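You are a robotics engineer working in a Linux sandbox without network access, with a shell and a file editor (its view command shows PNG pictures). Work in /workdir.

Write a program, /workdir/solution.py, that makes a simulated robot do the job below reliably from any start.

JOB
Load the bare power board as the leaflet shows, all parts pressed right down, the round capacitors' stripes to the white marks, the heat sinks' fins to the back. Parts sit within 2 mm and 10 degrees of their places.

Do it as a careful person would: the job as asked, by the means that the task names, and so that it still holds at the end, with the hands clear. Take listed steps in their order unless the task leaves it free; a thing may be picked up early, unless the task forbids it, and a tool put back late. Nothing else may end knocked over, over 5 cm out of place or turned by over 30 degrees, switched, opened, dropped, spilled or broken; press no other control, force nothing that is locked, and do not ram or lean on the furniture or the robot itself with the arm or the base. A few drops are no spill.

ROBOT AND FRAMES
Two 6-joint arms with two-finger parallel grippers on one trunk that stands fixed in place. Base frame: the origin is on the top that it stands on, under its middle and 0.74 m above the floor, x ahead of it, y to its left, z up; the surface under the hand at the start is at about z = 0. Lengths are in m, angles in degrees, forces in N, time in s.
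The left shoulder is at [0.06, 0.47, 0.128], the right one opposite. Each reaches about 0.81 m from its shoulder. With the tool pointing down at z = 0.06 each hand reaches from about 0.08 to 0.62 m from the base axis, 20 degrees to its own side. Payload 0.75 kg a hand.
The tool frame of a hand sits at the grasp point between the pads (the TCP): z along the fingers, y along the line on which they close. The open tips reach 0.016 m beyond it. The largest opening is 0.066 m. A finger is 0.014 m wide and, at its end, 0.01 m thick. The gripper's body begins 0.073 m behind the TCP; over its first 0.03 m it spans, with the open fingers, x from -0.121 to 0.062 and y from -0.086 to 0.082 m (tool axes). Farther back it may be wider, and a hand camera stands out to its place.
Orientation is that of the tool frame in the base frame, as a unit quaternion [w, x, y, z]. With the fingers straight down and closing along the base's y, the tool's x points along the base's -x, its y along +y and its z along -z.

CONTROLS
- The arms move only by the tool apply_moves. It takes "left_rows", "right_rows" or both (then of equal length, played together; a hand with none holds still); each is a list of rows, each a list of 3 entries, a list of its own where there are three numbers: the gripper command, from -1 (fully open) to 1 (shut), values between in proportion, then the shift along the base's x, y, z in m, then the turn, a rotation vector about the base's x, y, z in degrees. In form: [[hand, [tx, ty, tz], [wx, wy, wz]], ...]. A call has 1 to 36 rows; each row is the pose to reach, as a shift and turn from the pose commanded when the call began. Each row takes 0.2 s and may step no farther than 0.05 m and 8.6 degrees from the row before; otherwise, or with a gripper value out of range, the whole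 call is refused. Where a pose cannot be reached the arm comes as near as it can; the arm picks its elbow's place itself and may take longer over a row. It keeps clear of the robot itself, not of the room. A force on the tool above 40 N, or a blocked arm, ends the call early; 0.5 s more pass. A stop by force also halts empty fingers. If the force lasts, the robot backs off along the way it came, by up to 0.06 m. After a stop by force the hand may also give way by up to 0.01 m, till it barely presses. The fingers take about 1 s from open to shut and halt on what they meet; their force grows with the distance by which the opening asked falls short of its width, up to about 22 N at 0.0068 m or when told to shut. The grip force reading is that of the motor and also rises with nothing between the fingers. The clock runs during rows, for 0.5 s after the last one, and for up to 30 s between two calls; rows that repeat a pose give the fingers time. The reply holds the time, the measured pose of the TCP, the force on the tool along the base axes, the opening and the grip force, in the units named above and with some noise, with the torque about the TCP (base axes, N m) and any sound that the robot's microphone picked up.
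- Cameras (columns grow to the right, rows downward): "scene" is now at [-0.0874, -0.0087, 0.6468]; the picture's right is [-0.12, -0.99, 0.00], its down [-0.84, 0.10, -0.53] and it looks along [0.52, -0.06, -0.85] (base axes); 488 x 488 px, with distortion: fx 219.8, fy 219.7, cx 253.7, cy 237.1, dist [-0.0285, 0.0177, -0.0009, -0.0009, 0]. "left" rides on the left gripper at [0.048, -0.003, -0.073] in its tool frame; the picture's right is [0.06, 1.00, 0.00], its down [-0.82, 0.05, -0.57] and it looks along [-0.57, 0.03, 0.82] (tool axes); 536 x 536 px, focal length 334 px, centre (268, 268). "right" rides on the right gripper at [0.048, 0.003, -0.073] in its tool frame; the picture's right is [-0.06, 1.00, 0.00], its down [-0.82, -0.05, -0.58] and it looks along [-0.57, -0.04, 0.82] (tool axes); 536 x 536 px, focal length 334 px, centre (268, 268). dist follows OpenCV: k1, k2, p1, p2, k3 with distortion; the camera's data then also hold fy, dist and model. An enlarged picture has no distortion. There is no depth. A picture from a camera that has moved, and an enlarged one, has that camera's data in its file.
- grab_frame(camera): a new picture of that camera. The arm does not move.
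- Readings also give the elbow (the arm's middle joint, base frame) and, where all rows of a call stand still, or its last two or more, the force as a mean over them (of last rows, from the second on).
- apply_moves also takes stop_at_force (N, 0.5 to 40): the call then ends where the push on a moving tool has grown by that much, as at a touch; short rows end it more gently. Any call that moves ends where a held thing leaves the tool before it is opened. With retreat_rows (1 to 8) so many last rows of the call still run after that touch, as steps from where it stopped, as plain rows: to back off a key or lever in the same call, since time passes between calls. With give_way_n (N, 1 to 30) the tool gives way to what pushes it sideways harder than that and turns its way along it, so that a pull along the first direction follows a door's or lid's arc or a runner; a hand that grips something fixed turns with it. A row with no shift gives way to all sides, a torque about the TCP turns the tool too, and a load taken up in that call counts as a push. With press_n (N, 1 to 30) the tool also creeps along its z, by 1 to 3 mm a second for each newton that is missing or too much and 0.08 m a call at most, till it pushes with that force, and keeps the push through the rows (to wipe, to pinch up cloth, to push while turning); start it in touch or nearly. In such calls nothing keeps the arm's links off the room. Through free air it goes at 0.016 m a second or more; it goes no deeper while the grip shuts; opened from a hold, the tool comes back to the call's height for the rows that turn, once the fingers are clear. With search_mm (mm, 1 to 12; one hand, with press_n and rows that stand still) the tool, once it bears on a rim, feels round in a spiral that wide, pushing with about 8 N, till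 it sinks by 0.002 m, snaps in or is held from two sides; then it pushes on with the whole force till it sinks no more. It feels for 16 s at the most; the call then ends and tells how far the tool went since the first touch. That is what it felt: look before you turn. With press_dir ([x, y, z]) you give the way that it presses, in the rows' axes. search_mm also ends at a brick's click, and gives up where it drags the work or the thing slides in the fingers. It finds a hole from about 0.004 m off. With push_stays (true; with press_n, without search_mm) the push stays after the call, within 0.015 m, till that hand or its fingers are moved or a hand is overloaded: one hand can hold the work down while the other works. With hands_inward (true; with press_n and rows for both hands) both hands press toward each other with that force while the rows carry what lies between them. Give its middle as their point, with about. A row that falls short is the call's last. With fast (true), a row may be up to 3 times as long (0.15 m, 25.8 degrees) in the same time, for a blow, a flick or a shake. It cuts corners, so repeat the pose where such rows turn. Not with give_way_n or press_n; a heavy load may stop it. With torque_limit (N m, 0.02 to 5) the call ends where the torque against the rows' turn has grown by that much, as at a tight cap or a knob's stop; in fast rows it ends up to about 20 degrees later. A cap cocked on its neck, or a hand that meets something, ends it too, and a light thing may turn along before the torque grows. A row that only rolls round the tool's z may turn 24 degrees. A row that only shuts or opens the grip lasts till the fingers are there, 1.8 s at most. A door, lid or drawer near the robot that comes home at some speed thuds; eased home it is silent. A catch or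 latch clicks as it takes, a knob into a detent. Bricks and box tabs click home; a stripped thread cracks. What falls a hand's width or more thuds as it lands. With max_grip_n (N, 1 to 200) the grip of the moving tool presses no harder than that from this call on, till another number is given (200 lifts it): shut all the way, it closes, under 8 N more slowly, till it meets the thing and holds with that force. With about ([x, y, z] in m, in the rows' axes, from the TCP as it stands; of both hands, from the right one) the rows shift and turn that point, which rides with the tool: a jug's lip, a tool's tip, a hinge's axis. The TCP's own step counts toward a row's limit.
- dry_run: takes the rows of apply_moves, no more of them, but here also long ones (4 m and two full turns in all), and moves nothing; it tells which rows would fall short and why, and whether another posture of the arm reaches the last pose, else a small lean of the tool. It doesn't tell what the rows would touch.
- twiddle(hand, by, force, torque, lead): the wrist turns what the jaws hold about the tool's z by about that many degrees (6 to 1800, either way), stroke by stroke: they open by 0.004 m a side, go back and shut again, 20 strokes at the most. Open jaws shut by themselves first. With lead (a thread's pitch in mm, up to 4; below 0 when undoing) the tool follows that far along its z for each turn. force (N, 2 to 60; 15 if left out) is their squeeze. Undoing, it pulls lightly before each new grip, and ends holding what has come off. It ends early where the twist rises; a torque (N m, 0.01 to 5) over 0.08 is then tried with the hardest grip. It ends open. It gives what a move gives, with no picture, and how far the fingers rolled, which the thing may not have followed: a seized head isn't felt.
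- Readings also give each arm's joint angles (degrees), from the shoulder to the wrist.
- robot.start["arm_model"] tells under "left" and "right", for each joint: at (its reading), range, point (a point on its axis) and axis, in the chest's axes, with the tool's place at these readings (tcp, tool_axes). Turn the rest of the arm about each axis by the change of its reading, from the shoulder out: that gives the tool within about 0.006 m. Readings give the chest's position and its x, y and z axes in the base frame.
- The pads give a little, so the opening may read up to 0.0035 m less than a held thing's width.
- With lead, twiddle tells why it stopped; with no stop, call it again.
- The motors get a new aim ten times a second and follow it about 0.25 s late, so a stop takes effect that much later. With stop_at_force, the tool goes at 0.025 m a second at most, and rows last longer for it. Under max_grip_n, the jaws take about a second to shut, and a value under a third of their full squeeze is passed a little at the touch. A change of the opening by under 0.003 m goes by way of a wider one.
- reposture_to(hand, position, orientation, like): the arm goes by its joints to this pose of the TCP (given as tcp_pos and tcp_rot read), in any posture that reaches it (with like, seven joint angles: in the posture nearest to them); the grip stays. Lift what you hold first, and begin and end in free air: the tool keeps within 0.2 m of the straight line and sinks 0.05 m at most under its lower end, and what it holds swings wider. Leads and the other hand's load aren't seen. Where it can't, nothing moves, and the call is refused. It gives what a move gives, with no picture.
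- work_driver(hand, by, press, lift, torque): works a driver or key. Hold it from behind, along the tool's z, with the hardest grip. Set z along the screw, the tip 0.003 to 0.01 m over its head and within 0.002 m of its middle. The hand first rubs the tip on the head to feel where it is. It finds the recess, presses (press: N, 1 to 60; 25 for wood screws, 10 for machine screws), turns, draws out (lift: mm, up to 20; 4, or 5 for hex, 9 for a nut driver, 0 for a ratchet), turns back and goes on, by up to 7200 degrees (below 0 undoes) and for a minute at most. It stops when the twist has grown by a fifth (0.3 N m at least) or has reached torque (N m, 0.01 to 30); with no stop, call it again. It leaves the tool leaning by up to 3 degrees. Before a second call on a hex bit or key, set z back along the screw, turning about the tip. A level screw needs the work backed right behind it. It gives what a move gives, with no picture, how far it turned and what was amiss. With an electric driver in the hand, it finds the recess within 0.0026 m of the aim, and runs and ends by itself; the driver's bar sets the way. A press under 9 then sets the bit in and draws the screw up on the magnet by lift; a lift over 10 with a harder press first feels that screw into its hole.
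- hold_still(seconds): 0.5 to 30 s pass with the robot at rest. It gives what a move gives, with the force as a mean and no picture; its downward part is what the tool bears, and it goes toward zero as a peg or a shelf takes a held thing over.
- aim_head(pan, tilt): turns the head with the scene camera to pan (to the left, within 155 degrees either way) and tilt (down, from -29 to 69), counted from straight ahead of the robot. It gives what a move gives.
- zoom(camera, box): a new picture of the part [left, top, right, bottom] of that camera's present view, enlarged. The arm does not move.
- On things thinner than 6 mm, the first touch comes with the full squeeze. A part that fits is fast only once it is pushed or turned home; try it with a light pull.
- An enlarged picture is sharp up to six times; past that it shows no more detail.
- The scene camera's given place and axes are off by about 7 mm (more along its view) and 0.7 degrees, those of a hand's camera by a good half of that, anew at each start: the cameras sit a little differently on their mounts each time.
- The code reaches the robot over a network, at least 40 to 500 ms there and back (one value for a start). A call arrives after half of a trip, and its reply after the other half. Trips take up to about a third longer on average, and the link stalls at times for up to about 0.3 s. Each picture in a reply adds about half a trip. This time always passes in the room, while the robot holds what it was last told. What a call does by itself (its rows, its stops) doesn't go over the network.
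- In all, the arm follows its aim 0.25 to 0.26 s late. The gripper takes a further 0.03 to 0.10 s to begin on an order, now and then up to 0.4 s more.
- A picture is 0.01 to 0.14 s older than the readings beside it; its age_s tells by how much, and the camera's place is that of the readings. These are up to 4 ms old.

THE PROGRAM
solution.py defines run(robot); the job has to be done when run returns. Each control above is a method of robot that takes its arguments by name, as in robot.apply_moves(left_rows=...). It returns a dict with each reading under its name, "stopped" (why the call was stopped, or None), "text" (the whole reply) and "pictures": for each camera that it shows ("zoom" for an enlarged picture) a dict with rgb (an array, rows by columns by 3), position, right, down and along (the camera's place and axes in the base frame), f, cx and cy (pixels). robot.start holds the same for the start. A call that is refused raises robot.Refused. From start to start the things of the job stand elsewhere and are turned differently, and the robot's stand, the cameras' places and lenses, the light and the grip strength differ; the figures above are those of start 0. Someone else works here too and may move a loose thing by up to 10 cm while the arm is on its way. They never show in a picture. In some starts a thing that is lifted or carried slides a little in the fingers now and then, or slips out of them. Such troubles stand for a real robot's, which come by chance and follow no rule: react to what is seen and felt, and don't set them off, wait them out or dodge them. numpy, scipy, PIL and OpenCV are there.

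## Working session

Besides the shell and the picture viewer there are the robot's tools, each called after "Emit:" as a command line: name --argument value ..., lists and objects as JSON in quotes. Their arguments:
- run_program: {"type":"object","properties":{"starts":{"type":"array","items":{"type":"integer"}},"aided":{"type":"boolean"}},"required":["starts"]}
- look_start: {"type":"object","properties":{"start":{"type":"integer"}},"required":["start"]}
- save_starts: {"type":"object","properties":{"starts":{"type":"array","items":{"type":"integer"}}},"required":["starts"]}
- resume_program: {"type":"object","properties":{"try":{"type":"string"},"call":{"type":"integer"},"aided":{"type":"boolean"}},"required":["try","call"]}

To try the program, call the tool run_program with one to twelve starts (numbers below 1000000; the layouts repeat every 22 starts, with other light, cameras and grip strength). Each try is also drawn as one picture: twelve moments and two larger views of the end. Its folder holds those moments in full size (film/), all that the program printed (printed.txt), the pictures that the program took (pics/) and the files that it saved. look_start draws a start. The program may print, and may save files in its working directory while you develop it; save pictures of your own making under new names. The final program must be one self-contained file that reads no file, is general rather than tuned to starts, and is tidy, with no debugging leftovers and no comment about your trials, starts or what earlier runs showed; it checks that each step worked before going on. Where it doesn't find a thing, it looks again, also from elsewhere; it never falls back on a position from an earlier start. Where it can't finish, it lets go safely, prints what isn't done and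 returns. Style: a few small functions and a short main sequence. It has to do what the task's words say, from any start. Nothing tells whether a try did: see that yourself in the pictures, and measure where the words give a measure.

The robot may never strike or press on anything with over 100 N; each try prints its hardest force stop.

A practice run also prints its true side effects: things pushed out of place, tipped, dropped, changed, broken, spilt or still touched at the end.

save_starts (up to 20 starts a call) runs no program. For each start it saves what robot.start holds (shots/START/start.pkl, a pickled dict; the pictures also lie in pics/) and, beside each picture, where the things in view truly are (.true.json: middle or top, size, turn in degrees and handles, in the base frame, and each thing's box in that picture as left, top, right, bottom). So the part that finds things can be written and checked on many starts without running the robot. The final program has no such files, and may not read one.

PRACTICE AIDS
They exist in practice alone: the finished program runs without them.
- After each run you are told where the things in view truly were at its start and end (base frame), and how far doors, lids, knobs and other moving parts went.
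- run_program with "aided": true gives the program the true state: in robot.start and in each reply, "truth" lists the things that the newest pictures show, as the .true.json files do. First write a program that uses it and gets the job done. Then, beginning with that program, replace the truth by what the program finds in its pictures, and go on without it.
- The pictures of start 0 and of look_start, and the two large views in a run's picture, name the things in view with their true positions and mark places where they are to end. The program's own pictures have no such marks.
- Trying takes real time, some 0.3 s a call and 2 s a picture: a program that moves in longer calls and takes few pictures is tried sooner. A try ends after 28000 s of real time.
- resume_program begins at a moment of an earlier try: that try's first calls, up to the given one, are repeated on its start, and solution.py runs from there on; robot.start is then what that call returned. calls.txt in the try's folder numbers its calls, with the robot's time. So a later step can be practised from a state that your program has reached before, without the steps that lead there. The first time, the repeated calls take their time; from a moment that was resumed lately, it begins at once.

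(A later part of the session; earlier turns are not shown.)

```bash
cd /workdir; ls; wc -l src/*.py dev/*.py; cat src/00_head.py src/10_shapes.py
```

```text
dev
pics
runs
shots
solution.py
src
start0
   147 src/00_head.py
   196 src/10_shapes.py
   334 src/20_vision.py
    76 src/25_board.py
   162 src/30_arm.py
   224 src/35_rig.py
    77 src/40_calibrate.py
    66 src/42_bench.py
   156 src/45_survey.py
   230 src/50_plan.py
   141 src/60_skills.py
    60 src/70_seat.py
    75 src/90_main.py
     7 dev/build.py
    30 dev/cal0.py
    48 dev/cal1.py
    43 dev/ex.py
    29 dev/exp1.py
    23 dev/exp2.py
    29 dev/exp3.py
     7 dev/exp4.py
    32 dev/fake.py
    63 dev/harness.py
    25 dev/kin0.py
    75 dev/lay.py
    50 dev/lib.py
     8 dev/mont.py
    11 dev/st2.py
    30 dev/stiff.py
    10 dev/t_board.py
     5 dev/t_cls.py
    13 dev/t_cls2.py
     9 dev/t_cov.py
     6 dev/t_cov2.py
     5 dev/t_creep.py
    13 dev/t_creep2.py
    50 dev/t_dims.py
    24 dev/t_fit.py
    19 dev/t_fix.py
    16 dev/t_lea.py
    19 dev/t_over.py
    24 dev/t_plan.py
    12 dev/t_prof.py
    14 dev/t_raw.py
    14 dev/t_spots.py
    12 dev/t_sur.py
  2719 total
"""Loads the bare power board as its leaflet shows.

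The hand cameras are first calibrated on the board's print. Every part is then found by fitting
its shape to pictures, picked up, passed between the hands until it is held the right way up,
guided into its holes by sight, pressed home and checked. Lengths are in mm, angles in radians,
poses are 4x4 matrices. A part's frame has its origin in the middle of its seat, z up.
"""
from collections import Counter, namedtuple
from functools import cached_property, lru_cache
from itertools import permutations, product

import cv2
import numpy as np
from scipy.optimize import least_squares
from scipy.spatial import ConvexHull, HalfspaceIntersection
from scipy.spatial.distance import cdist
from scipy.spatial.transform import Rotation

cv2.setNumThreads(1)
X, Y, Z = np.eye(3)
DEG = np.pi / 180
norm = np.linalg.norm


class Trouble(Exception):
    """A step did not work."""


class Unreachable(Trouble):
    """There is no free way to do a step."""


# ---------------------------------------------------------------- geometry

def pose(rotation=np.eye(3), place=(0, 0, 0)):
    rotation, place = np.asarray(rotation, float), np.asarray(place, float)
    T = np.zeros(np.broadcast_shapes(rotation.shape[:-2], place.shape[:-1]) + (4, 4))
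    T[..., :3, :3], T[..., :3, 3], T[..., 3, 3] = rotation, place, 1
    return T


def shift(vector):
    return pose(place=vector)


def spin(axis, angle):
    """Rotation matrices about a coordinate axis (0, 1, 2)."""
    angle = np.asarray(angle, float)
    R = np.zeros(angle.shape + (3, 3))
    i, j = (axis + 1) % 3, (axis + 2) % 3
    R[..., axis, axis] = 1
    R[..., i, i] = R[..., j, j] = np.cos(angle)
    R[..., j, i] = np.sin(angle)
    R[..., i, j] = -np.sin(angle)
    return R


def turn(rotvec, about=(0, 0, 0)):
    R = cv2.Rodrigues(np.array(rotvec, float))[0]
    return pose(R, about - R @ about)


def nudge(x):
    return shift(x[3:]) @ turn(x[:3])


def rotvec(T):
    return Rotation.from_matrix(T[..., :3, :3]).as_rotvec()


def inv(T):
    R = np.swapaxes(T[..., :3, :3], -1, -2)
    return pose(R, -(R @ T[..., :3, 3:])[..., 0])


def apply(T, points):
    points = np.asarray(points, float)
    if points.ndim == 1:
        return T[..., :3, :3] @ points + T[..., :3, 3]
    return points @ np.swapaxes(T[..., :3, :3], -1, -2) + T[..., None, :3, 3]


def unit(v):
    return v / (norm(v, axis=-1, keepdims=True) + 1e-12)


def cross(a, b):
    return a[..., [1, 2, 0]] * b[..., [2, 0, 1]] - a[..., [2, 0, 1]] * b[..., [1, 2, 0]]


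def facing(z):
    """A rotation whose z axis is the given direction."""
    x = unit(cross(X if abs(z[0]) < 0.8 else Y, z))
    return np.stack([x, cross(z, x), z], 1)


def directions(n):
    """Evenly spread unit vectors."""
    z = 1 - (2 * np.arange(n) + 1) / n
    angle = np.arange(n) * np.pi * (3 - 5 ** 0.5)
    return np.c_[np.sqrt(1 - z * z) * np.cos(angle), np.sqrt(1 - z * z) * np.sin(angle), z]


class Solid:
    """The convex hull of some points."""

    def __init__(self, corners, planes=None):
        if planes is None:
            hull = ConvexHull(corners)
            corners, planes = hull.points[hull.vertices], np.unique(hull.equations.round(5), axis=0)
        self.corners, self.planes = corners, planes

    def at(self, T):
        return Solid(apply(T, self.corners), self.planes @ inv(T))

    def distance(self, points):
        """A lower bound of each point's distance, negative inside."""
        return (self.planes[:, :3] @ points.T + self.planes[:, 3:]).max(0)


def box(x, y, z):
    return Solid(np.array(list(product(x, y, z)), float))


def clearance(points, solids, enough=20.0):
    """The distance of each point from the nearest solid, as far as it is less than enough."""
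    flat = np.ascontiguousarray(points.reshape(-1, 3).T, np.float32)
    result = np.full(flat.shape[1], enough, np.float32)
    least, most = flat.min(1, initial=1e9), flat.max(1, initial=-1e9)
    for solid in solids:
        low, high = solid.corners.min(0) - enough, solid.corners.max(0) + enough
        if (low < most).all() and (high > least).all():
            near = np.flatnonzero(((flat > np.float32(low)[:, None]) & (flat < np.float32(high)[:, None])).all(0))
            result[near] = np.minimum(result[near], solid.distance(flat[:, near].T))
    return result.reshape(points.shape[:-1])


def blocked(points, eye, solids, slack=0.0):
    """Which points are hidden from the eye by the solids."""
    planes = np.concatenate([s.planes for s in solids]).astype(np.float32)
    first = np.cumsum([0] + [len(s.planes) for s in solids[:-1]])
    here = planes[:, :3] @ points.T.astype(np.float32) + (planes[:, 3:] + slack)
    rate = (planes[:, :3] @ eye + planes[:, 3] + slack).astype(np.float32)[:, None] - here
    t = -here / np.where(rate == 0, 1e-9, rate)
    enter = np.maximum.reduceat(np.where(rate < 0, t, 0), first).clip(0)
    leave = np.minimum.reduceat(np.where(rate >= 0, t, 1), first).clip(None, 1)
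    return (enter < leave).any(0)
# ---------------------------------------------------------------- the parts' shapes

Piece = namedtuple("Piece", "corners colour mark", defaults=[False])
PIN = 5.0


def block(x, y, z, colour, bevel=0.0, mark=False):
    """A box with bevelled edges; each extent is a (low, high) pair or a width about zero."""
    low, high = np.array([e if np.ndim(e) else (-e / 2, e / 2) for e in (x, y, z)], float).T
    signs = np.array(list(product((-1, 1), repeat=3)))
    corners = [(low + high) / 2 + signs * ((high - low) / 2 - bevel * (1 - axis)) for axis in (X, Y, Z)]
    return Piece(np.concatenate(corners), colour, mark)


def lathe(profile, colour, axis=2, at=(0, 0, 0), arc=np.pi, sides=32, mark=False):
    """A round body from (radius, height) pairs; with an arc, only the sector about +x."""
    angles = np.linspace(-arc, arc, max(3, round(sides * arc / np.pi)) + 1)
    points = np.array([(r * np.cos(a), r * np.sin(a), h) for r, h in profile for a in angles])
    return Piece(np.roll(points, axis + 1, axis=1) + at, colour, mark)


def cut(piece, axis, level):
    """The piece flattened where it comes closer to zero than the level."""
    corners = piece.corners.copy()
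    corners[:, axis] = np.sign(level) * np.maximum(np.sign(level) * corners[:, axis], abs(level))
    return piece._replace(corners=corners)


def pins(x, y=0.0, radius=0.6):
    profile = [(0.15, -PIN), (radius, 1.5 - PIN), (radius, 0)]
    spots = product((-x, x), {-y, y})
    return [lathe(profile, "pin", at=(a, b, 0), sides=8) for a, b in spots]


def header(length, colour):
    return [block(length, 10, (0, 3.5), colour, 0.6),
            block(length, 10, (3.5, 13), colour, 0.3),
            block(length - 2.8, 7.2, (12, 13.05), "hollow", mark=True)]


def can(radius, height, colour, stripe):
    r, h = radius, height
    return [lathe([(r - 0.6, 0), (r, 0.6), (r, 2), (r - 0.5, 2.6)], colour),
            lathe([(r - 0.5, 2.6), (r, 3.6), (r, h - 1), (r - 1, h)], colour),
            lathe([(r * 0.6, 4), (r + 0.1, 4), (r + 0.1, h - 1), (r - 0.95, h + 0.1), (r * 0.6, h + 0.1)],
                  "white", arc=stripe * DEG, mark=True),
            lathe([(r * 0.62, h - 1), (r * 0.62, h + 0.15)], "metal", mark=True)]


def transformer(base, core, tape, coil, colour):
    winding = block(*coil, colour, 2.0)
    (length, thickness, height), foot = core, base[2][1]
    return [block(*base, "black", 0.7), block(length - 0.2, thickness, (foot, height - 0.1), "black", 1.0),
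            block(length, tape, (foot + 1, height), colour, 0.3, mark=True),
            cut(winding, 1, thickness / 2), cut(winding, 1, -thickness / 2)]


def line_choke():
    profile = [(1.2, 5), (4.1, 7.8), (4.1, 19), (2.6, 21.5)]
    coils = [cut(lathe(profile, "copper", at=(x, side * 4.4, 0), sides=16), 1, side * 3.7)
             for x in (-5.1, 5.1) for side in (-1, 1)]
    return [block(26, 18, (0, 4), "black", 0.7), block(26, 7.4, (4, 25), "black", 1.0), *coils]


def ring_choke():
    middle = (0, 0, 15)
    return [block(22.4, 14, (0, 3), "black", 0.7),
            lathe([(9, -5.5), (11, -3.8), (12, -1.3), (12, 1.3), (11, 3.8), (9, 5.5)], "copper", 1, middle),
            lathe([(4.5, -5.6), (4.5, 5.6)], "hollow", 1, middle, sides=8)]


def heat_sink():
    fins = [block((x - 0.65, x + 0.65), (1.5, 10.5), (0, 30), "metal") for x in np.linspace(-22.35, 22.35, 8)]
    return [block(46, 3, (0, 30), "metal"), *fins, block(10, (-6, -1.5), (0.3, 16), "black", 0.5),
            lathe([(2.3, -6.6), (2.3, -6)], "metal", 1, (0, 0, 12), sides=16, mark=True)]


def fuse():
    caps = [lathe([(3.15, side * 9.5), (3.15, side * 15)], "metal", 0, sides=16) for side in (-1, 1)]
    return [lathe([(3, -9.5), (3, 9.5)], "ceramic", 0, sides=16), *caps]


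def cover():
    return [block(39, 15, (0, 13), "green", 0.6), block(34.4, 10, (-0.05, 1), "hollow", mark=True)]


def wrap(points):
    """A solid of at most 26 faces around the points."""
    normals = unit(np.array([n for n in product((-1, 0, 1), repeat=3) if any(n)], float))
    planes = np.c_[normals, -(points @ normals.T).max(0)]
    return Solid(HalfspaceIntersection(planes, points.mean(0)).intersections, planes)


class Shape:
    """Convex pieces, with samples of their edges and faces for fitting to pictures."""

    def __init__(self, pieces):
        self.pieces = pieces
        self.solids = [Solid(p.corners) for p in pieces]
        self.corners = np.concatenate([p.corners for p in pieces])
        body = np.concatenate([p.corners for p in pieces if p.colour != "pin" and not p.mark])
        self.middle = (body.min(0) + body.max(0)) / 2
        self.half = np.ptp(body, axis=0) / 2
        self.radius = norm(self.corners - self.middle, axis=1).max()
        self.colours = sorted({p.colour for p in pieces})
        self.hull = wrap(self.corners)

    def edges_of(self, k):
        """Rows of point, tangent, both faces' normals, weight as an outline, weight as a crease."""
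        piece, rows = self.pieces[k], []
        hull = ConvexHull(piece.corners)
        for face, others in enumerate(hull.neighbors):
            for corner, other in enumerate(others):
                n1, n2 = hull.equations[[face, other], :3]
                if other > face and n1 @ n2 < 0.9995:
                    a, b = piece.corners[np.delete(hull.simplices[face], corner)]
                    count = int(norm(b - a) / 0.9) + 1
                    step = norm(b - a) / count * (1.5 if piece.colour == "pin" else 1)
                    crease = 0 if n1 @ n2 > 0.8 or piece.colour == "pin" else 0.2 if n1 @ n2 > 0.5 else 0.45
                    crease = 1 if piece.mark and n1 @ n2 < 0.3 else crease
                    rows += [[*(a + (b - a) * (i + 0.5) / count), *unit(b - a), *n1, *n2, step, step * crease]
                             for i in range(count)]
        rows = np.array(rows)
        for j, other in enumerate(self.pieces):
            if j != k:
                depth = -self.solids[j].distance(rows[:, :3])
                rows[depth > 0.04, 12:] = 0
                rows[depth > -0.2, 12:] *= 0.3 if other.colour == piece.colour else 1
        return rows[rows[:, 12] > 0]

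    def faces_of(self, k):
        """Rows of point, normal times area, colour number."""
        piece, rng = self.pieces[k], np.random.default_rng(0)
        hull = ConvexHull(piece.corners)
        corners = piece.corners[hull.simplices]
        area = norm(cross(corners[:, 1] - corners[:, 0], corners[:, 2] - corners[:, 0]), axis=1) / 2
        count = int(area.sum() / 4) + 1
        face = np.searchsorted(np.cumsum(area), (np.arange(count) + 0.5) / count * area.sum())
        points = np.einsum("ni,nij->nj", rng.dirichlet([1, 1, 1], count), corners[face])
        rows = np.c_[points, hull.equations[face, :3] * area.sum() / count,
                     np.full(count, self.colours.index(piece.colour))]
        buried = [solid.distance(points) < 0.01 for j, solid in enumerate(self.solids) if j != k]
        return rows[~np.any(buried, axis=0)]

    @cached_property
    def edges(self):
        return np.concatenate([self.edges_of(k) for k in range(len(self.pieces))])

    @cached_property
    def faces(self):
        return np.concatenate([self.faces_of(k) for k in range(len(self.pieces))])

    def edges_from(self, eye):
        """Points, tangents and weights of the edges that show from an eye in the shape's frame."""
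        rows = self.edges
        sight = eye - rows[:, :3]
        front1, front2 = (rows[:, 6:9] * sight).sum(1) > 0, (rows[:, 9:12] * sight).sum(1) > 0
        weight = np.where(front1 != front2, rows[:, 12], rows[:, 13] * front1)
        rows, weight = rows[weight > 0], weight[weight > 0]
        shown = ~blocked(rows[:, :3], eye, self.solids, 0.12)
        rows, weight = rows[shown], weight[shown]
        weight = weight * norm(cross(rows[:, 3:6], unit(eye - rows[:, :3])), axis=1)
        flat = (unit(rows[:, :3] - eye) @ facing(unit(self.middle - eye)))[:, :2] * norm(self.middle - eye)
        cells = np.unique(np.floor(flat / 1.3) @ (1, 1000), return_inverse=True)[1]
        return rows[:, :3], rows[:, 3:6], weight / np.maximum(1, np.bincount(cells, weight)[cells] / 1.7)

    @staticmethod
    def signal(view, lines, normals):
        return view.contrast(lines, normals[:, None])

    def faces_from(self, eye):
        """Points, apparent areas and colour numbers of the faces that show from an eye."""
        area = (self.faces[:, 3:6] * unit(eye - self.faces[:, :3])).sum(1)
        rows, area = self.faces[area > 0], area[area > 0]
        shown = ~blocked(rows[:, :3], eye, self.solids, 0.03)
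        return rows[shown, :3], area[shown], rows[shown, 6].astype(int)


SHAPES = {name: Shape(pieces) for name, pieces in {
    "fuse": fuse(),
    "fuse cover": cover(),
    "output header": header(28, "white") + pins(10),
    "mains header": header(16, "orange") + pins(4),
    "bridge rectifier": [block(22, 6, (0, 19), "black", 0.9)] + pins(7.55),
    "relay": [block(20, 16, (0, 17), "teal", 0.9)] + pins(6.25),
    "mains capacitor": [block(26, 11, (0, 19), "yellow", 1.0)] + pins(11.25),
    "ring choke": ring_choke() + pins(6.25),
    "line choke": line_choke() + pins(7.5),
    "output capacitor": can(8, 25, "blue", 33) + pins(3.75, radius=0.5),
    "standby transformer": transformer((21.6, 20, (0, 3.2)), (24, 8.8, 20), 5.2, (16, 17.6, (4, 16.6)), "red")
    + pins(7.5, 7),
    "main transformer": transformer((36, 34, (0, 3.5)), (40, 15, 30), 9.2, (27, 30, (4, 25.5)), "yellow")
    + pins(12.5, 13),
    "heat sink": heat_sink() + pins(19, radius=0.9),
    "reservoir capacitor": can(12.5, 35, "brown", 27) + pins(5),
}.items()}
```

```bash
cd /workdir; cat src/20_vision.py
```

```text
# ---------------------------------------------------------------- fitting shapes to pictures

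HUES = {"yellow": (50, 10, 0.45), "orange": (20, 9, 0.55), "copper": (22, 12, 0.4), "red": (2, 9, 0.47),
        "brown": (12, 14, 0.27), "blue": (224, 16, 0.3), "teal": (177, 14, 0.42), "green": (135, 20, 0.36),
        "foam": (352, 24, 0.15), "board": (32, 9, 0.5)}
UNEVEN = ("ceramic", "copper", "hollow", "metal", "pin")


def soft(x):
    return 0.5 + 0.5 * np.tanh(x)


def sample(image, pixels):
    """Values of an image at an array of (column, row) positions."""
    flat = pixels.astype(np.float32).reshape(len(pixels), -1, 2)
    return cv2.remap(image, flat, None, cv2.INTER_LINEAR).reshape(pixels.shape[:-1] + image.shape[2:])


def likeness(hsv, colour):
    """How well pixels agree with a named colour, from 0 to 1."""
    hue, saturation, value = np.moveaxis(hsv, -1, 0)
    if colour in HUES:
        middle, spread, least = HUES[colour]
        off = (hue - middle + 180) % 360 - 180
        return np.exp(-0.5 * (off / spread) ** 4) * soft((saturation - least) / 0.08)
    grey = soft((0.33 - saturation * np.minimum(1, value / 0.2)) / 0.06)
    if colour == "black":
        return grey * soft((0.42 - value) / 0.1)
    if colour == "white":
        return grey * soft((value - 0.27) / 0.07)
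    return grey if colour in ("ceramic", "metal") else np.ones_like(hue)


def colour_gain(hsv, colour):
    """Evidence per mm2: a bright colour speaks for a shape, a grey can only speak against it."""
    return 0.1 * (likeness(hsv, colour) - (0.45 if colour in HUES else 1))


class View:
    """A picture with its camera's pose and the convex things known to block its sight."""

    def __init__(self, rgb, focal, centre, camera, screens=()):
        self.rgb, self.focal, self.centre = rgb, focal, np.array(centre)
        self.camera, self.screens = camera, list(screens)

    @property
    def eye(self):
        return self.camera[:3, 3]

    def moved(self, T):
        return View(self.rgb, self.focal, self.centre, T @ self.camera, [s.at(T) for s in self.screens])

    def project(self, points):
        local = (points - self.eye) @ self.camera[:3, :3]
        return self.centre + self.focal * local[..., :2] / np.maximum(local[..., 2:], 1e-3)

    def rays(self, pixels):
        flat = (np.asarray(pixels, float) - self.centre) / self.focal
        return unit(np.insert(flat, 2, 1, axis=-1) @ self.camera[:3, :3].T)

    def on_level(self, pixels, height):
        rays = self.rays(pixels)
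        return self.eye + rays * (height - self.eye[2]) / np.minimum(rays[..., 2:], -1e-3)

    def shows(self, points, margin=3):
        pixels = self.project(points)
        inside = ((pixels > margin) & (pixels < len(self.rgb) - 1 - margin)).all(-1)
        return inside & ~blocked(points, self.eye, self.screens) if self.screens else inside

    def flattened(self, image, frame, step, half):
        """An image of this view laid on the frame's x-y plane: a square of 2 half + 1 pixels about its origin."""
        lens = np.array([[self.focal, 0, self.centre[0]], [0, self.focal, self.centre[1]], [0, 0, 1]])
        grid = np.array([[step, 0, -step * half], [0, step, -step * half], [0, 0, 0], [0, 0, 1]])
        return cv2.warpPerspective(image, lens @ (inv(self.camera) @ frame @ grid)[:3], (2 * half + 1,) * 2,
                                   flags=cv2.INTER_LINEAR | cv2.WARP_INVERSE_MAP, borderMode=cv2.BORDER_REPLICATE)

    @property
    @lru_cache(maxsize=4)
    def hsv(self):
        return cv2.cvtColor(cv2.GaussianBlur(self.rgb.astype(np.float32) / 255, (0, 0), 1), cv2.COLOR_RGB2HSV)

    @property
    @lru_cache(maxsize=4)
    def slopes(self):
        """Column and row derivatives of log colour, scaled so that a step reads as its height."""
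        log = cv2.GaussianBlur(np.log(self.rgb.astype(np.float32) + 25), (0, 0), 1.1)
        return [cv2.Sobel(log, -1, *order, scale=0.25) for order in ((1, 0), (0, 1))]

    @property
    @lru_cache(maxsize=4)
    def paleness(self):
        return cv2.GaussianBlur(np.log(self.rgb[..., 2].astype(np.float32) + 25), (0, 0), 0.7)

    def contrast(self, pixels, normals):
        """Strength of the edges that run across the normals."""
        dx, dy = (sample(s, pixels) for s in self.slopes)
        nx, ny = normals[..., :1].astype(np.float32), normals[..., 1:].astype(np.float32)
        across, along = dx * nx + dy * ny, dx * ny - dy * nx
        return np.sqrt(np.maximum(np.einsum("...c,...c", across, across) - 3 * np.einsum("...c,...c", along, along), 0))


def support(contrast):
    return contrast ** 2 / (contrast ** 2 + 0.06 ** 2)


def probe(view, points, tangents, reach, steps=10):
    """Pixels on short lines across the given edges, the lines' directions in the picture and in space."""
    pixels = view.project(points)
    along = unit(view.project(points + 0.1 * tangents) - pixels)
    normals = along[:, ::-1] * (-1, 1)
    scale = view.focal / ((points - view.eye) @ view.camera[:3, 2])
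    offsets = np.linspace(-reach, reach, 2 * steps + 1)
    lines = pixels[:, None] + normals[:, None] * (scale[:, None] * offsets)[..., None]
    flat = (pixels - view.centre) / view.focal
    ways = np.c_[normals, -(normals * flat).sum(1)] @ view.camera[:3, :3].T
    return lines, normals, ways


def best_peak(profiles, reach, quality):
    """Offset and merit of the best peak of each profile, the nearer ones being preferred."""
    offsets = np.linspace(-reach, reach, profiles.shape[1])
    left, middle, right = profiles[:, :-2], profiles[:, 1:-1], profiles[:, 2:]
    merit = quality(middle) * ((middle >= left) & (middle > right)) * np.exp(-2 * (offsets[1:-1] / reach) ** 2)
    row, k = np.arange(len(profiles)), merit.argmax(1)
    bend = np.minimum((left - 2 * middle + right)[row, k], -1e-6)
    fine = np.clip(0.5 * (left - right)[row, k] / bend, -0.5, 0.5)
    return offsets[k + 1] + fine * (offsets[1] - offsets[0]), merit[row, k]


def solve_step(jacobian, offsets, weights, scale, stiffness, pull):
    """A robust Gauss-Newton step; the prior has the given stiffness and wants the step `pull`."""
    x = np.zeros(jacobian.shape[1])
    for _ in range(3):
        w = weights / (1 + ((offsets - jacobian @ x) / scale) ** 2)
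        x = np.linalg.solve(jacobian.T @ (jacobian * w[:, None]) + stiffness,
                            jacobian.T @ (w * offsets) + stiffness @ pull)
    return x


def shown_edges(shape, T, view):
    points, tangents, weights = shape.edges_from(apply(inv(T), view.eye))
    keep = view.shows(apply(T, points))
    return points[keep], tangents[keep], weights[keep]


def trust(degrees, mm, axes=np.eye(3)):
    """The stiffness of a prior pose that may be off by so much about and along each of the axes."""
    axes = np.kron(np.eye(2), axes)
    return axes * 0.4 / np.r_[np.ones(3) * degrees * DEG, np.ones(3) * mm] ** 2 @ axes.T


def refine(shape, T, views, reaches=(2.5, 2, 1.5, 1, 0.7, 0.5), stiffness=trust(20, 4.5)):
    """Moves a pose until the shape's edges lie on those in the views."""
    start = T
    for count, reach in enumerate(reaches):
        if count % 2 == 0:
            edges = [shown_edges(shape, T, view) for view in views]
        middle, rows = apply(T, shape.middle), []
        for view, (points, tangents, weights) in zip(views, edges):
            if len(points):
                points = apply(T, points)
                lines, normals, ways = probe(view, points, tangents @ T[:3, :3].T, reach)
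                offsets, merit = best_peak(shape.signal(view, lines, normals), reach,
                                           lambda c: support(c) * (0.6 + 0.4 * np.tanh(c / 0.4)))
                rows.append(np.c_[cross(points - middle, ways), ways, offsets, merit * weights])
        if not rows:
            break
        rows = np.concatenate(rows)
        pull = np.r_[rotvec(start @ inv(T)), apply(start, shape.middle) - middle]
        x = solve_step(rows[:, :6], rows[:, 6], rows[:, 7], reach / 2.5, stiffness, pull)
        T = shift(x[3:]) @ turn(x[:3], middle) @ T
    return T


def edge_merit(shape, T, view, reach=0.55):
    """The shape's edge points that should show in a view, their weights and how clearly they do."""
    points, tangents, weights = shown_edges(shape, T, view)
    if not len(points):
        return points, weights, weights
    lines, normals, _ = probe(view, apply(T, points), tangents @ T[:3, :3].T, reach, 5)
    return points, weights, best_peak(shape.signal(view, lines, normals), reach, support)[1]


def face_evidence(shape, T, view, edges):
    """Faces should have their colours, and the plain ones no edges but the shape's own."""
    points, areas, colours = shape.faces_from(apply(inv(T), view.eye))
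    points = apply(T, points)
    areas, pixels = areas * view.shows(points), view.project(points)
    column, row = pixels.round().astype(int).clip(0, len(view.rgb) - 1).T
    apart = cdist(pixels, view.project(apply(T, edges))).min(1) * norm(T[:3, 3] - view.eye) / view.focal
    busy = (apart > 1.2) * support(norm(np.c_[view.slopes[0][row, column], view.slopes[1][row, column]], axis=1) / 1.5)
    return sum(areas[colours == k] @ (colour_gain(view.hsv[row, column], c) - 0.5 * busy * (c not in UNEVEN))[colours == k]
               for k, c in enumerate(shape.colours))


def judge(shape, T, views):
    """The evidence that the shape has this pose, and the share of its edges that are seen."""
    score, found, total = 0.0, 0.0, 1e-6
    for view in views:
        points, weights, merit = edge_merit(shape, T, view)
        if len(points):
            score += weights @ (merit - 0.35) + face_evidence(shape, T, view, points)
            found, total = found + weights @ merit, total + weights.sum()
    return score, found / total


@lru_cache(maxsize=None)
def templates(shape):
    """Sparse outlines and colours of a shape from all sides, for the coarse search."""
    def spread(weights, count):
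        return np.searchsorted(np.cumsum(weights), (np.arange(count) + 0.5) / count * weights.sum())

    result = []
    for sight in directions(200):
        R, eye = facing(sight).T, shape.middle - 200 * sight
        points, tangents, weights = shape.edges_from(eye)
        spots, areas, colours = shape.faces_from(eye)
        i, j = spread(weights, 56), spread(areas, 20)
        local = (np.r_[points[i], spots[j]] - shape.middle) @ R.T
        flat = (local[:, 0] + 1j * local[:, 1]) / (1 + local[:, 2] / 200)
        heading = tangents[i] @ R.T
        result.append((R, flat, np.arctan2(heading[:, 0], -heading[:, 1]), colours[j], weights.sum(), areas.sum()))
    return [np.array(column) for column in zip(*result)]


def evidence_maps(shape, view, frame, size):
    """Edge evidence in 12 directions, then colour evidence, on a 1 mm grid in the frame's x-y plane."""
    flat = View(view.flattened(view.rgb, frame, 0.2, 5 * size + 2), 1, (0, 0), frame)
    dx, dy = flat.slopes
    xx, yy, xy = (dx * dx).sum(-1), (dy * dy).sum(-1), (dx * dy).sum(-1)
    strength = support(np.sqrt(np.hypot(xx - yy, 2 * xy)) / 1.5)
    heading = np.arctan2(2 * xy, xx - yy)
    maps = []
    for angle in np.arange(12) * np.pi / 6:
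        match = cv2.blur(strength * np.exp(4 * (np.cos(heading - angle) - 1)), (2, 2))
        near = cv2.dilate(match, np.ones((5, 5)))[2::5, 2::5]
        maps.append(0.5 * near + 0.5 * cv2.dilate(near, cv2.getStructuringElement(cv2.MORPH_CROSS, (3, 3))))
    maps += [colour_gain(flat.hsv[2::5, 2::5], colour) * 5 + 0.5 for colour in shape.colours]
    return (np.array(maps).clip(0, 1) * 255).astype(np.uint8)


def guesses(shape, view, place, slack, count):
    """The likeliest rough poses of a shape whose middle appears within slack of a place."""
    frame = pose(facing(unit(place - view.eye)), place)
    size = int(shape.radius * 1.1 + slack + 2)
    maps = evidence_maps(shape, view, frame, size)
    windows = np.lib.stride_tricks.sliding_window_view(maps, (2 * slack + 1,) * 2, axis=(1, 2))
    rotations, flat, heading, colours, length, area = templates(shape)
    found = []
    for angle in np.arange(30) * np.pi / 15:
        at = flat * np.exp(1j * angle) + (size - slack) * (1 + 1j)
        layer = np.c_[np.round((heading + angle) / np.pi * 12).astype(int) % 12, colours + 12]
        values = windows[layer, at.imag.round().astype(int), at.real.round().astype(int)].reshape(*at.shape, -1)
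        edge = values[:, :56].sum(1, dtype=np.uint16) / np.float32(56 * 255)
        tint = values[:, 56:].sum(1, dtype=np.uint16) / np.float32(20 * 255)
        score = (edge - 0.42) * length[:, None] + (tint - 0.5) / 5 * area[:, None]
        for k in np.argsort(-score.max(1))[:12]:
            row, column = divmod(score[k].argmax(), 2 * slack + 1)
            T = frame @ pose(spin(2, angle) @ rotations[k], (column - slack, row - slack, 0)) @ shift(-shape.middle)
            found.append((score[k].max(), T))
    return distinct(shape, found, count, 20 * DEG, 4)


def distinct(shape, scored, count, angle, distance):
    """The best poses of (score, pose) pairs, without near copies."""
    chosen = []
    for _, T in sorted(scored, key=lambda pair: -pair[0]):
        if not any(np.sum(T[:3, :3] * (U @ twin)[:3, :3]) > 1 + 2 * np.cos(angle)
                   and norm(apply(T, shape.middle) - apply(U, shape.middle)) < distance
                   for U in chosen for twin in twins(shape)):
            chosen.append(T)
            if len(chosen) == count:
                break
    return chosen


@lru_cache(maxsize=None)
def twins(shape):
    """The turns that leave a shape looking the same."""
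    if shape is SHAPES["fuse"]:
        return [turn(a * X) @ turn(b * Z) for a in np.arange(12) * np.pi / 6 for b in (0, np.pi)]
    one_way = ("heat sink", "output capacitor", "reservoir capacitor")
    return [np.eye(4)] + [turn(np.pi * Z)] * all(shape is not SHAPES[name] for name in one_way)


@lru_cache(maxsize=None)
def lookalikes(shape):
    """The turns that leave a shape's body in about the same space."""
    if shape in (SHAPES["output capacitor"], SHAPES["reservoir capacitor"]):
        turns = [spin(0, a) @ spin(2, b) for a in (0, np.pi) for b in np.arange(12) * np.pi / 6]
    else:
        turns = [R for R in Rotation.create_group("O").as_matrix() if abs(abs(R) @ shape.half - shape.half).max() < 3.6]
    return distinct(shape, [(0, pose(R, shape.middle - R @ shape.middle)) for R in turns], 24, 0.1, 1)


Fit = namedtuple("Fit", "score share pose")


def score_of(fit):
    return fit.score


def convincing(fit, name):
    return fit.score > 10 and fit.share > 0.55 if name == "fuse" else fit.score > 20 and fit.share > 0.45


def best_fit(shape, starts, views, **options):
    poses = [refine(shape, T, views, **options) for T in starts]
    return max((Fit(*judge(shape, T, views), T) for T in poses), key=score_of)


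def best_way_round(shape, fit, views):
    """Tries a fitted shape the other ways round in which it fills about the same space."""
    starts = [fit.pose @ other for other in lookalikes(shape)]
    return max(fit, best_fit(shape, starts, views, reaches=(1.5, 1.5, 1.2, 1, 1, 0.7, 0.7, 0.5)), key=score_of)


def laid_flat(shape, T):
    """The nearest pose in which one of the shape's axes is upright."""
    k = abs(T[2, :3]).argmax()
    axis = T[:3, k] * np.sign(T[2, k])
    return turn(unit(cross(axis, Z)) * np.arccos(min(axis[2], 1)), apply(T, shape.middle)) @ T


def spot_fit(shape, views, place, slack, count, starts=()):
    """The best of so many tries at fitting a shape near a place."""
    rough = guesses(shape, views[-1], place, slack, count)
    flat = distinct(shape, [(-k, laid_flat(shape, T)) for k, T in enumerate(rough)], count // 2, 8 * DEG, 2)
    return best_fit(shape, [*starts, *rough, *flat], views)


def locate(shape, views, place, slack, starts=()):
    """The pose of a shape that lies near a place, whichever way up it is."""
    return best_way_round(shape, spot_fit(shape, views, place, slack, 12, starts), views)
```

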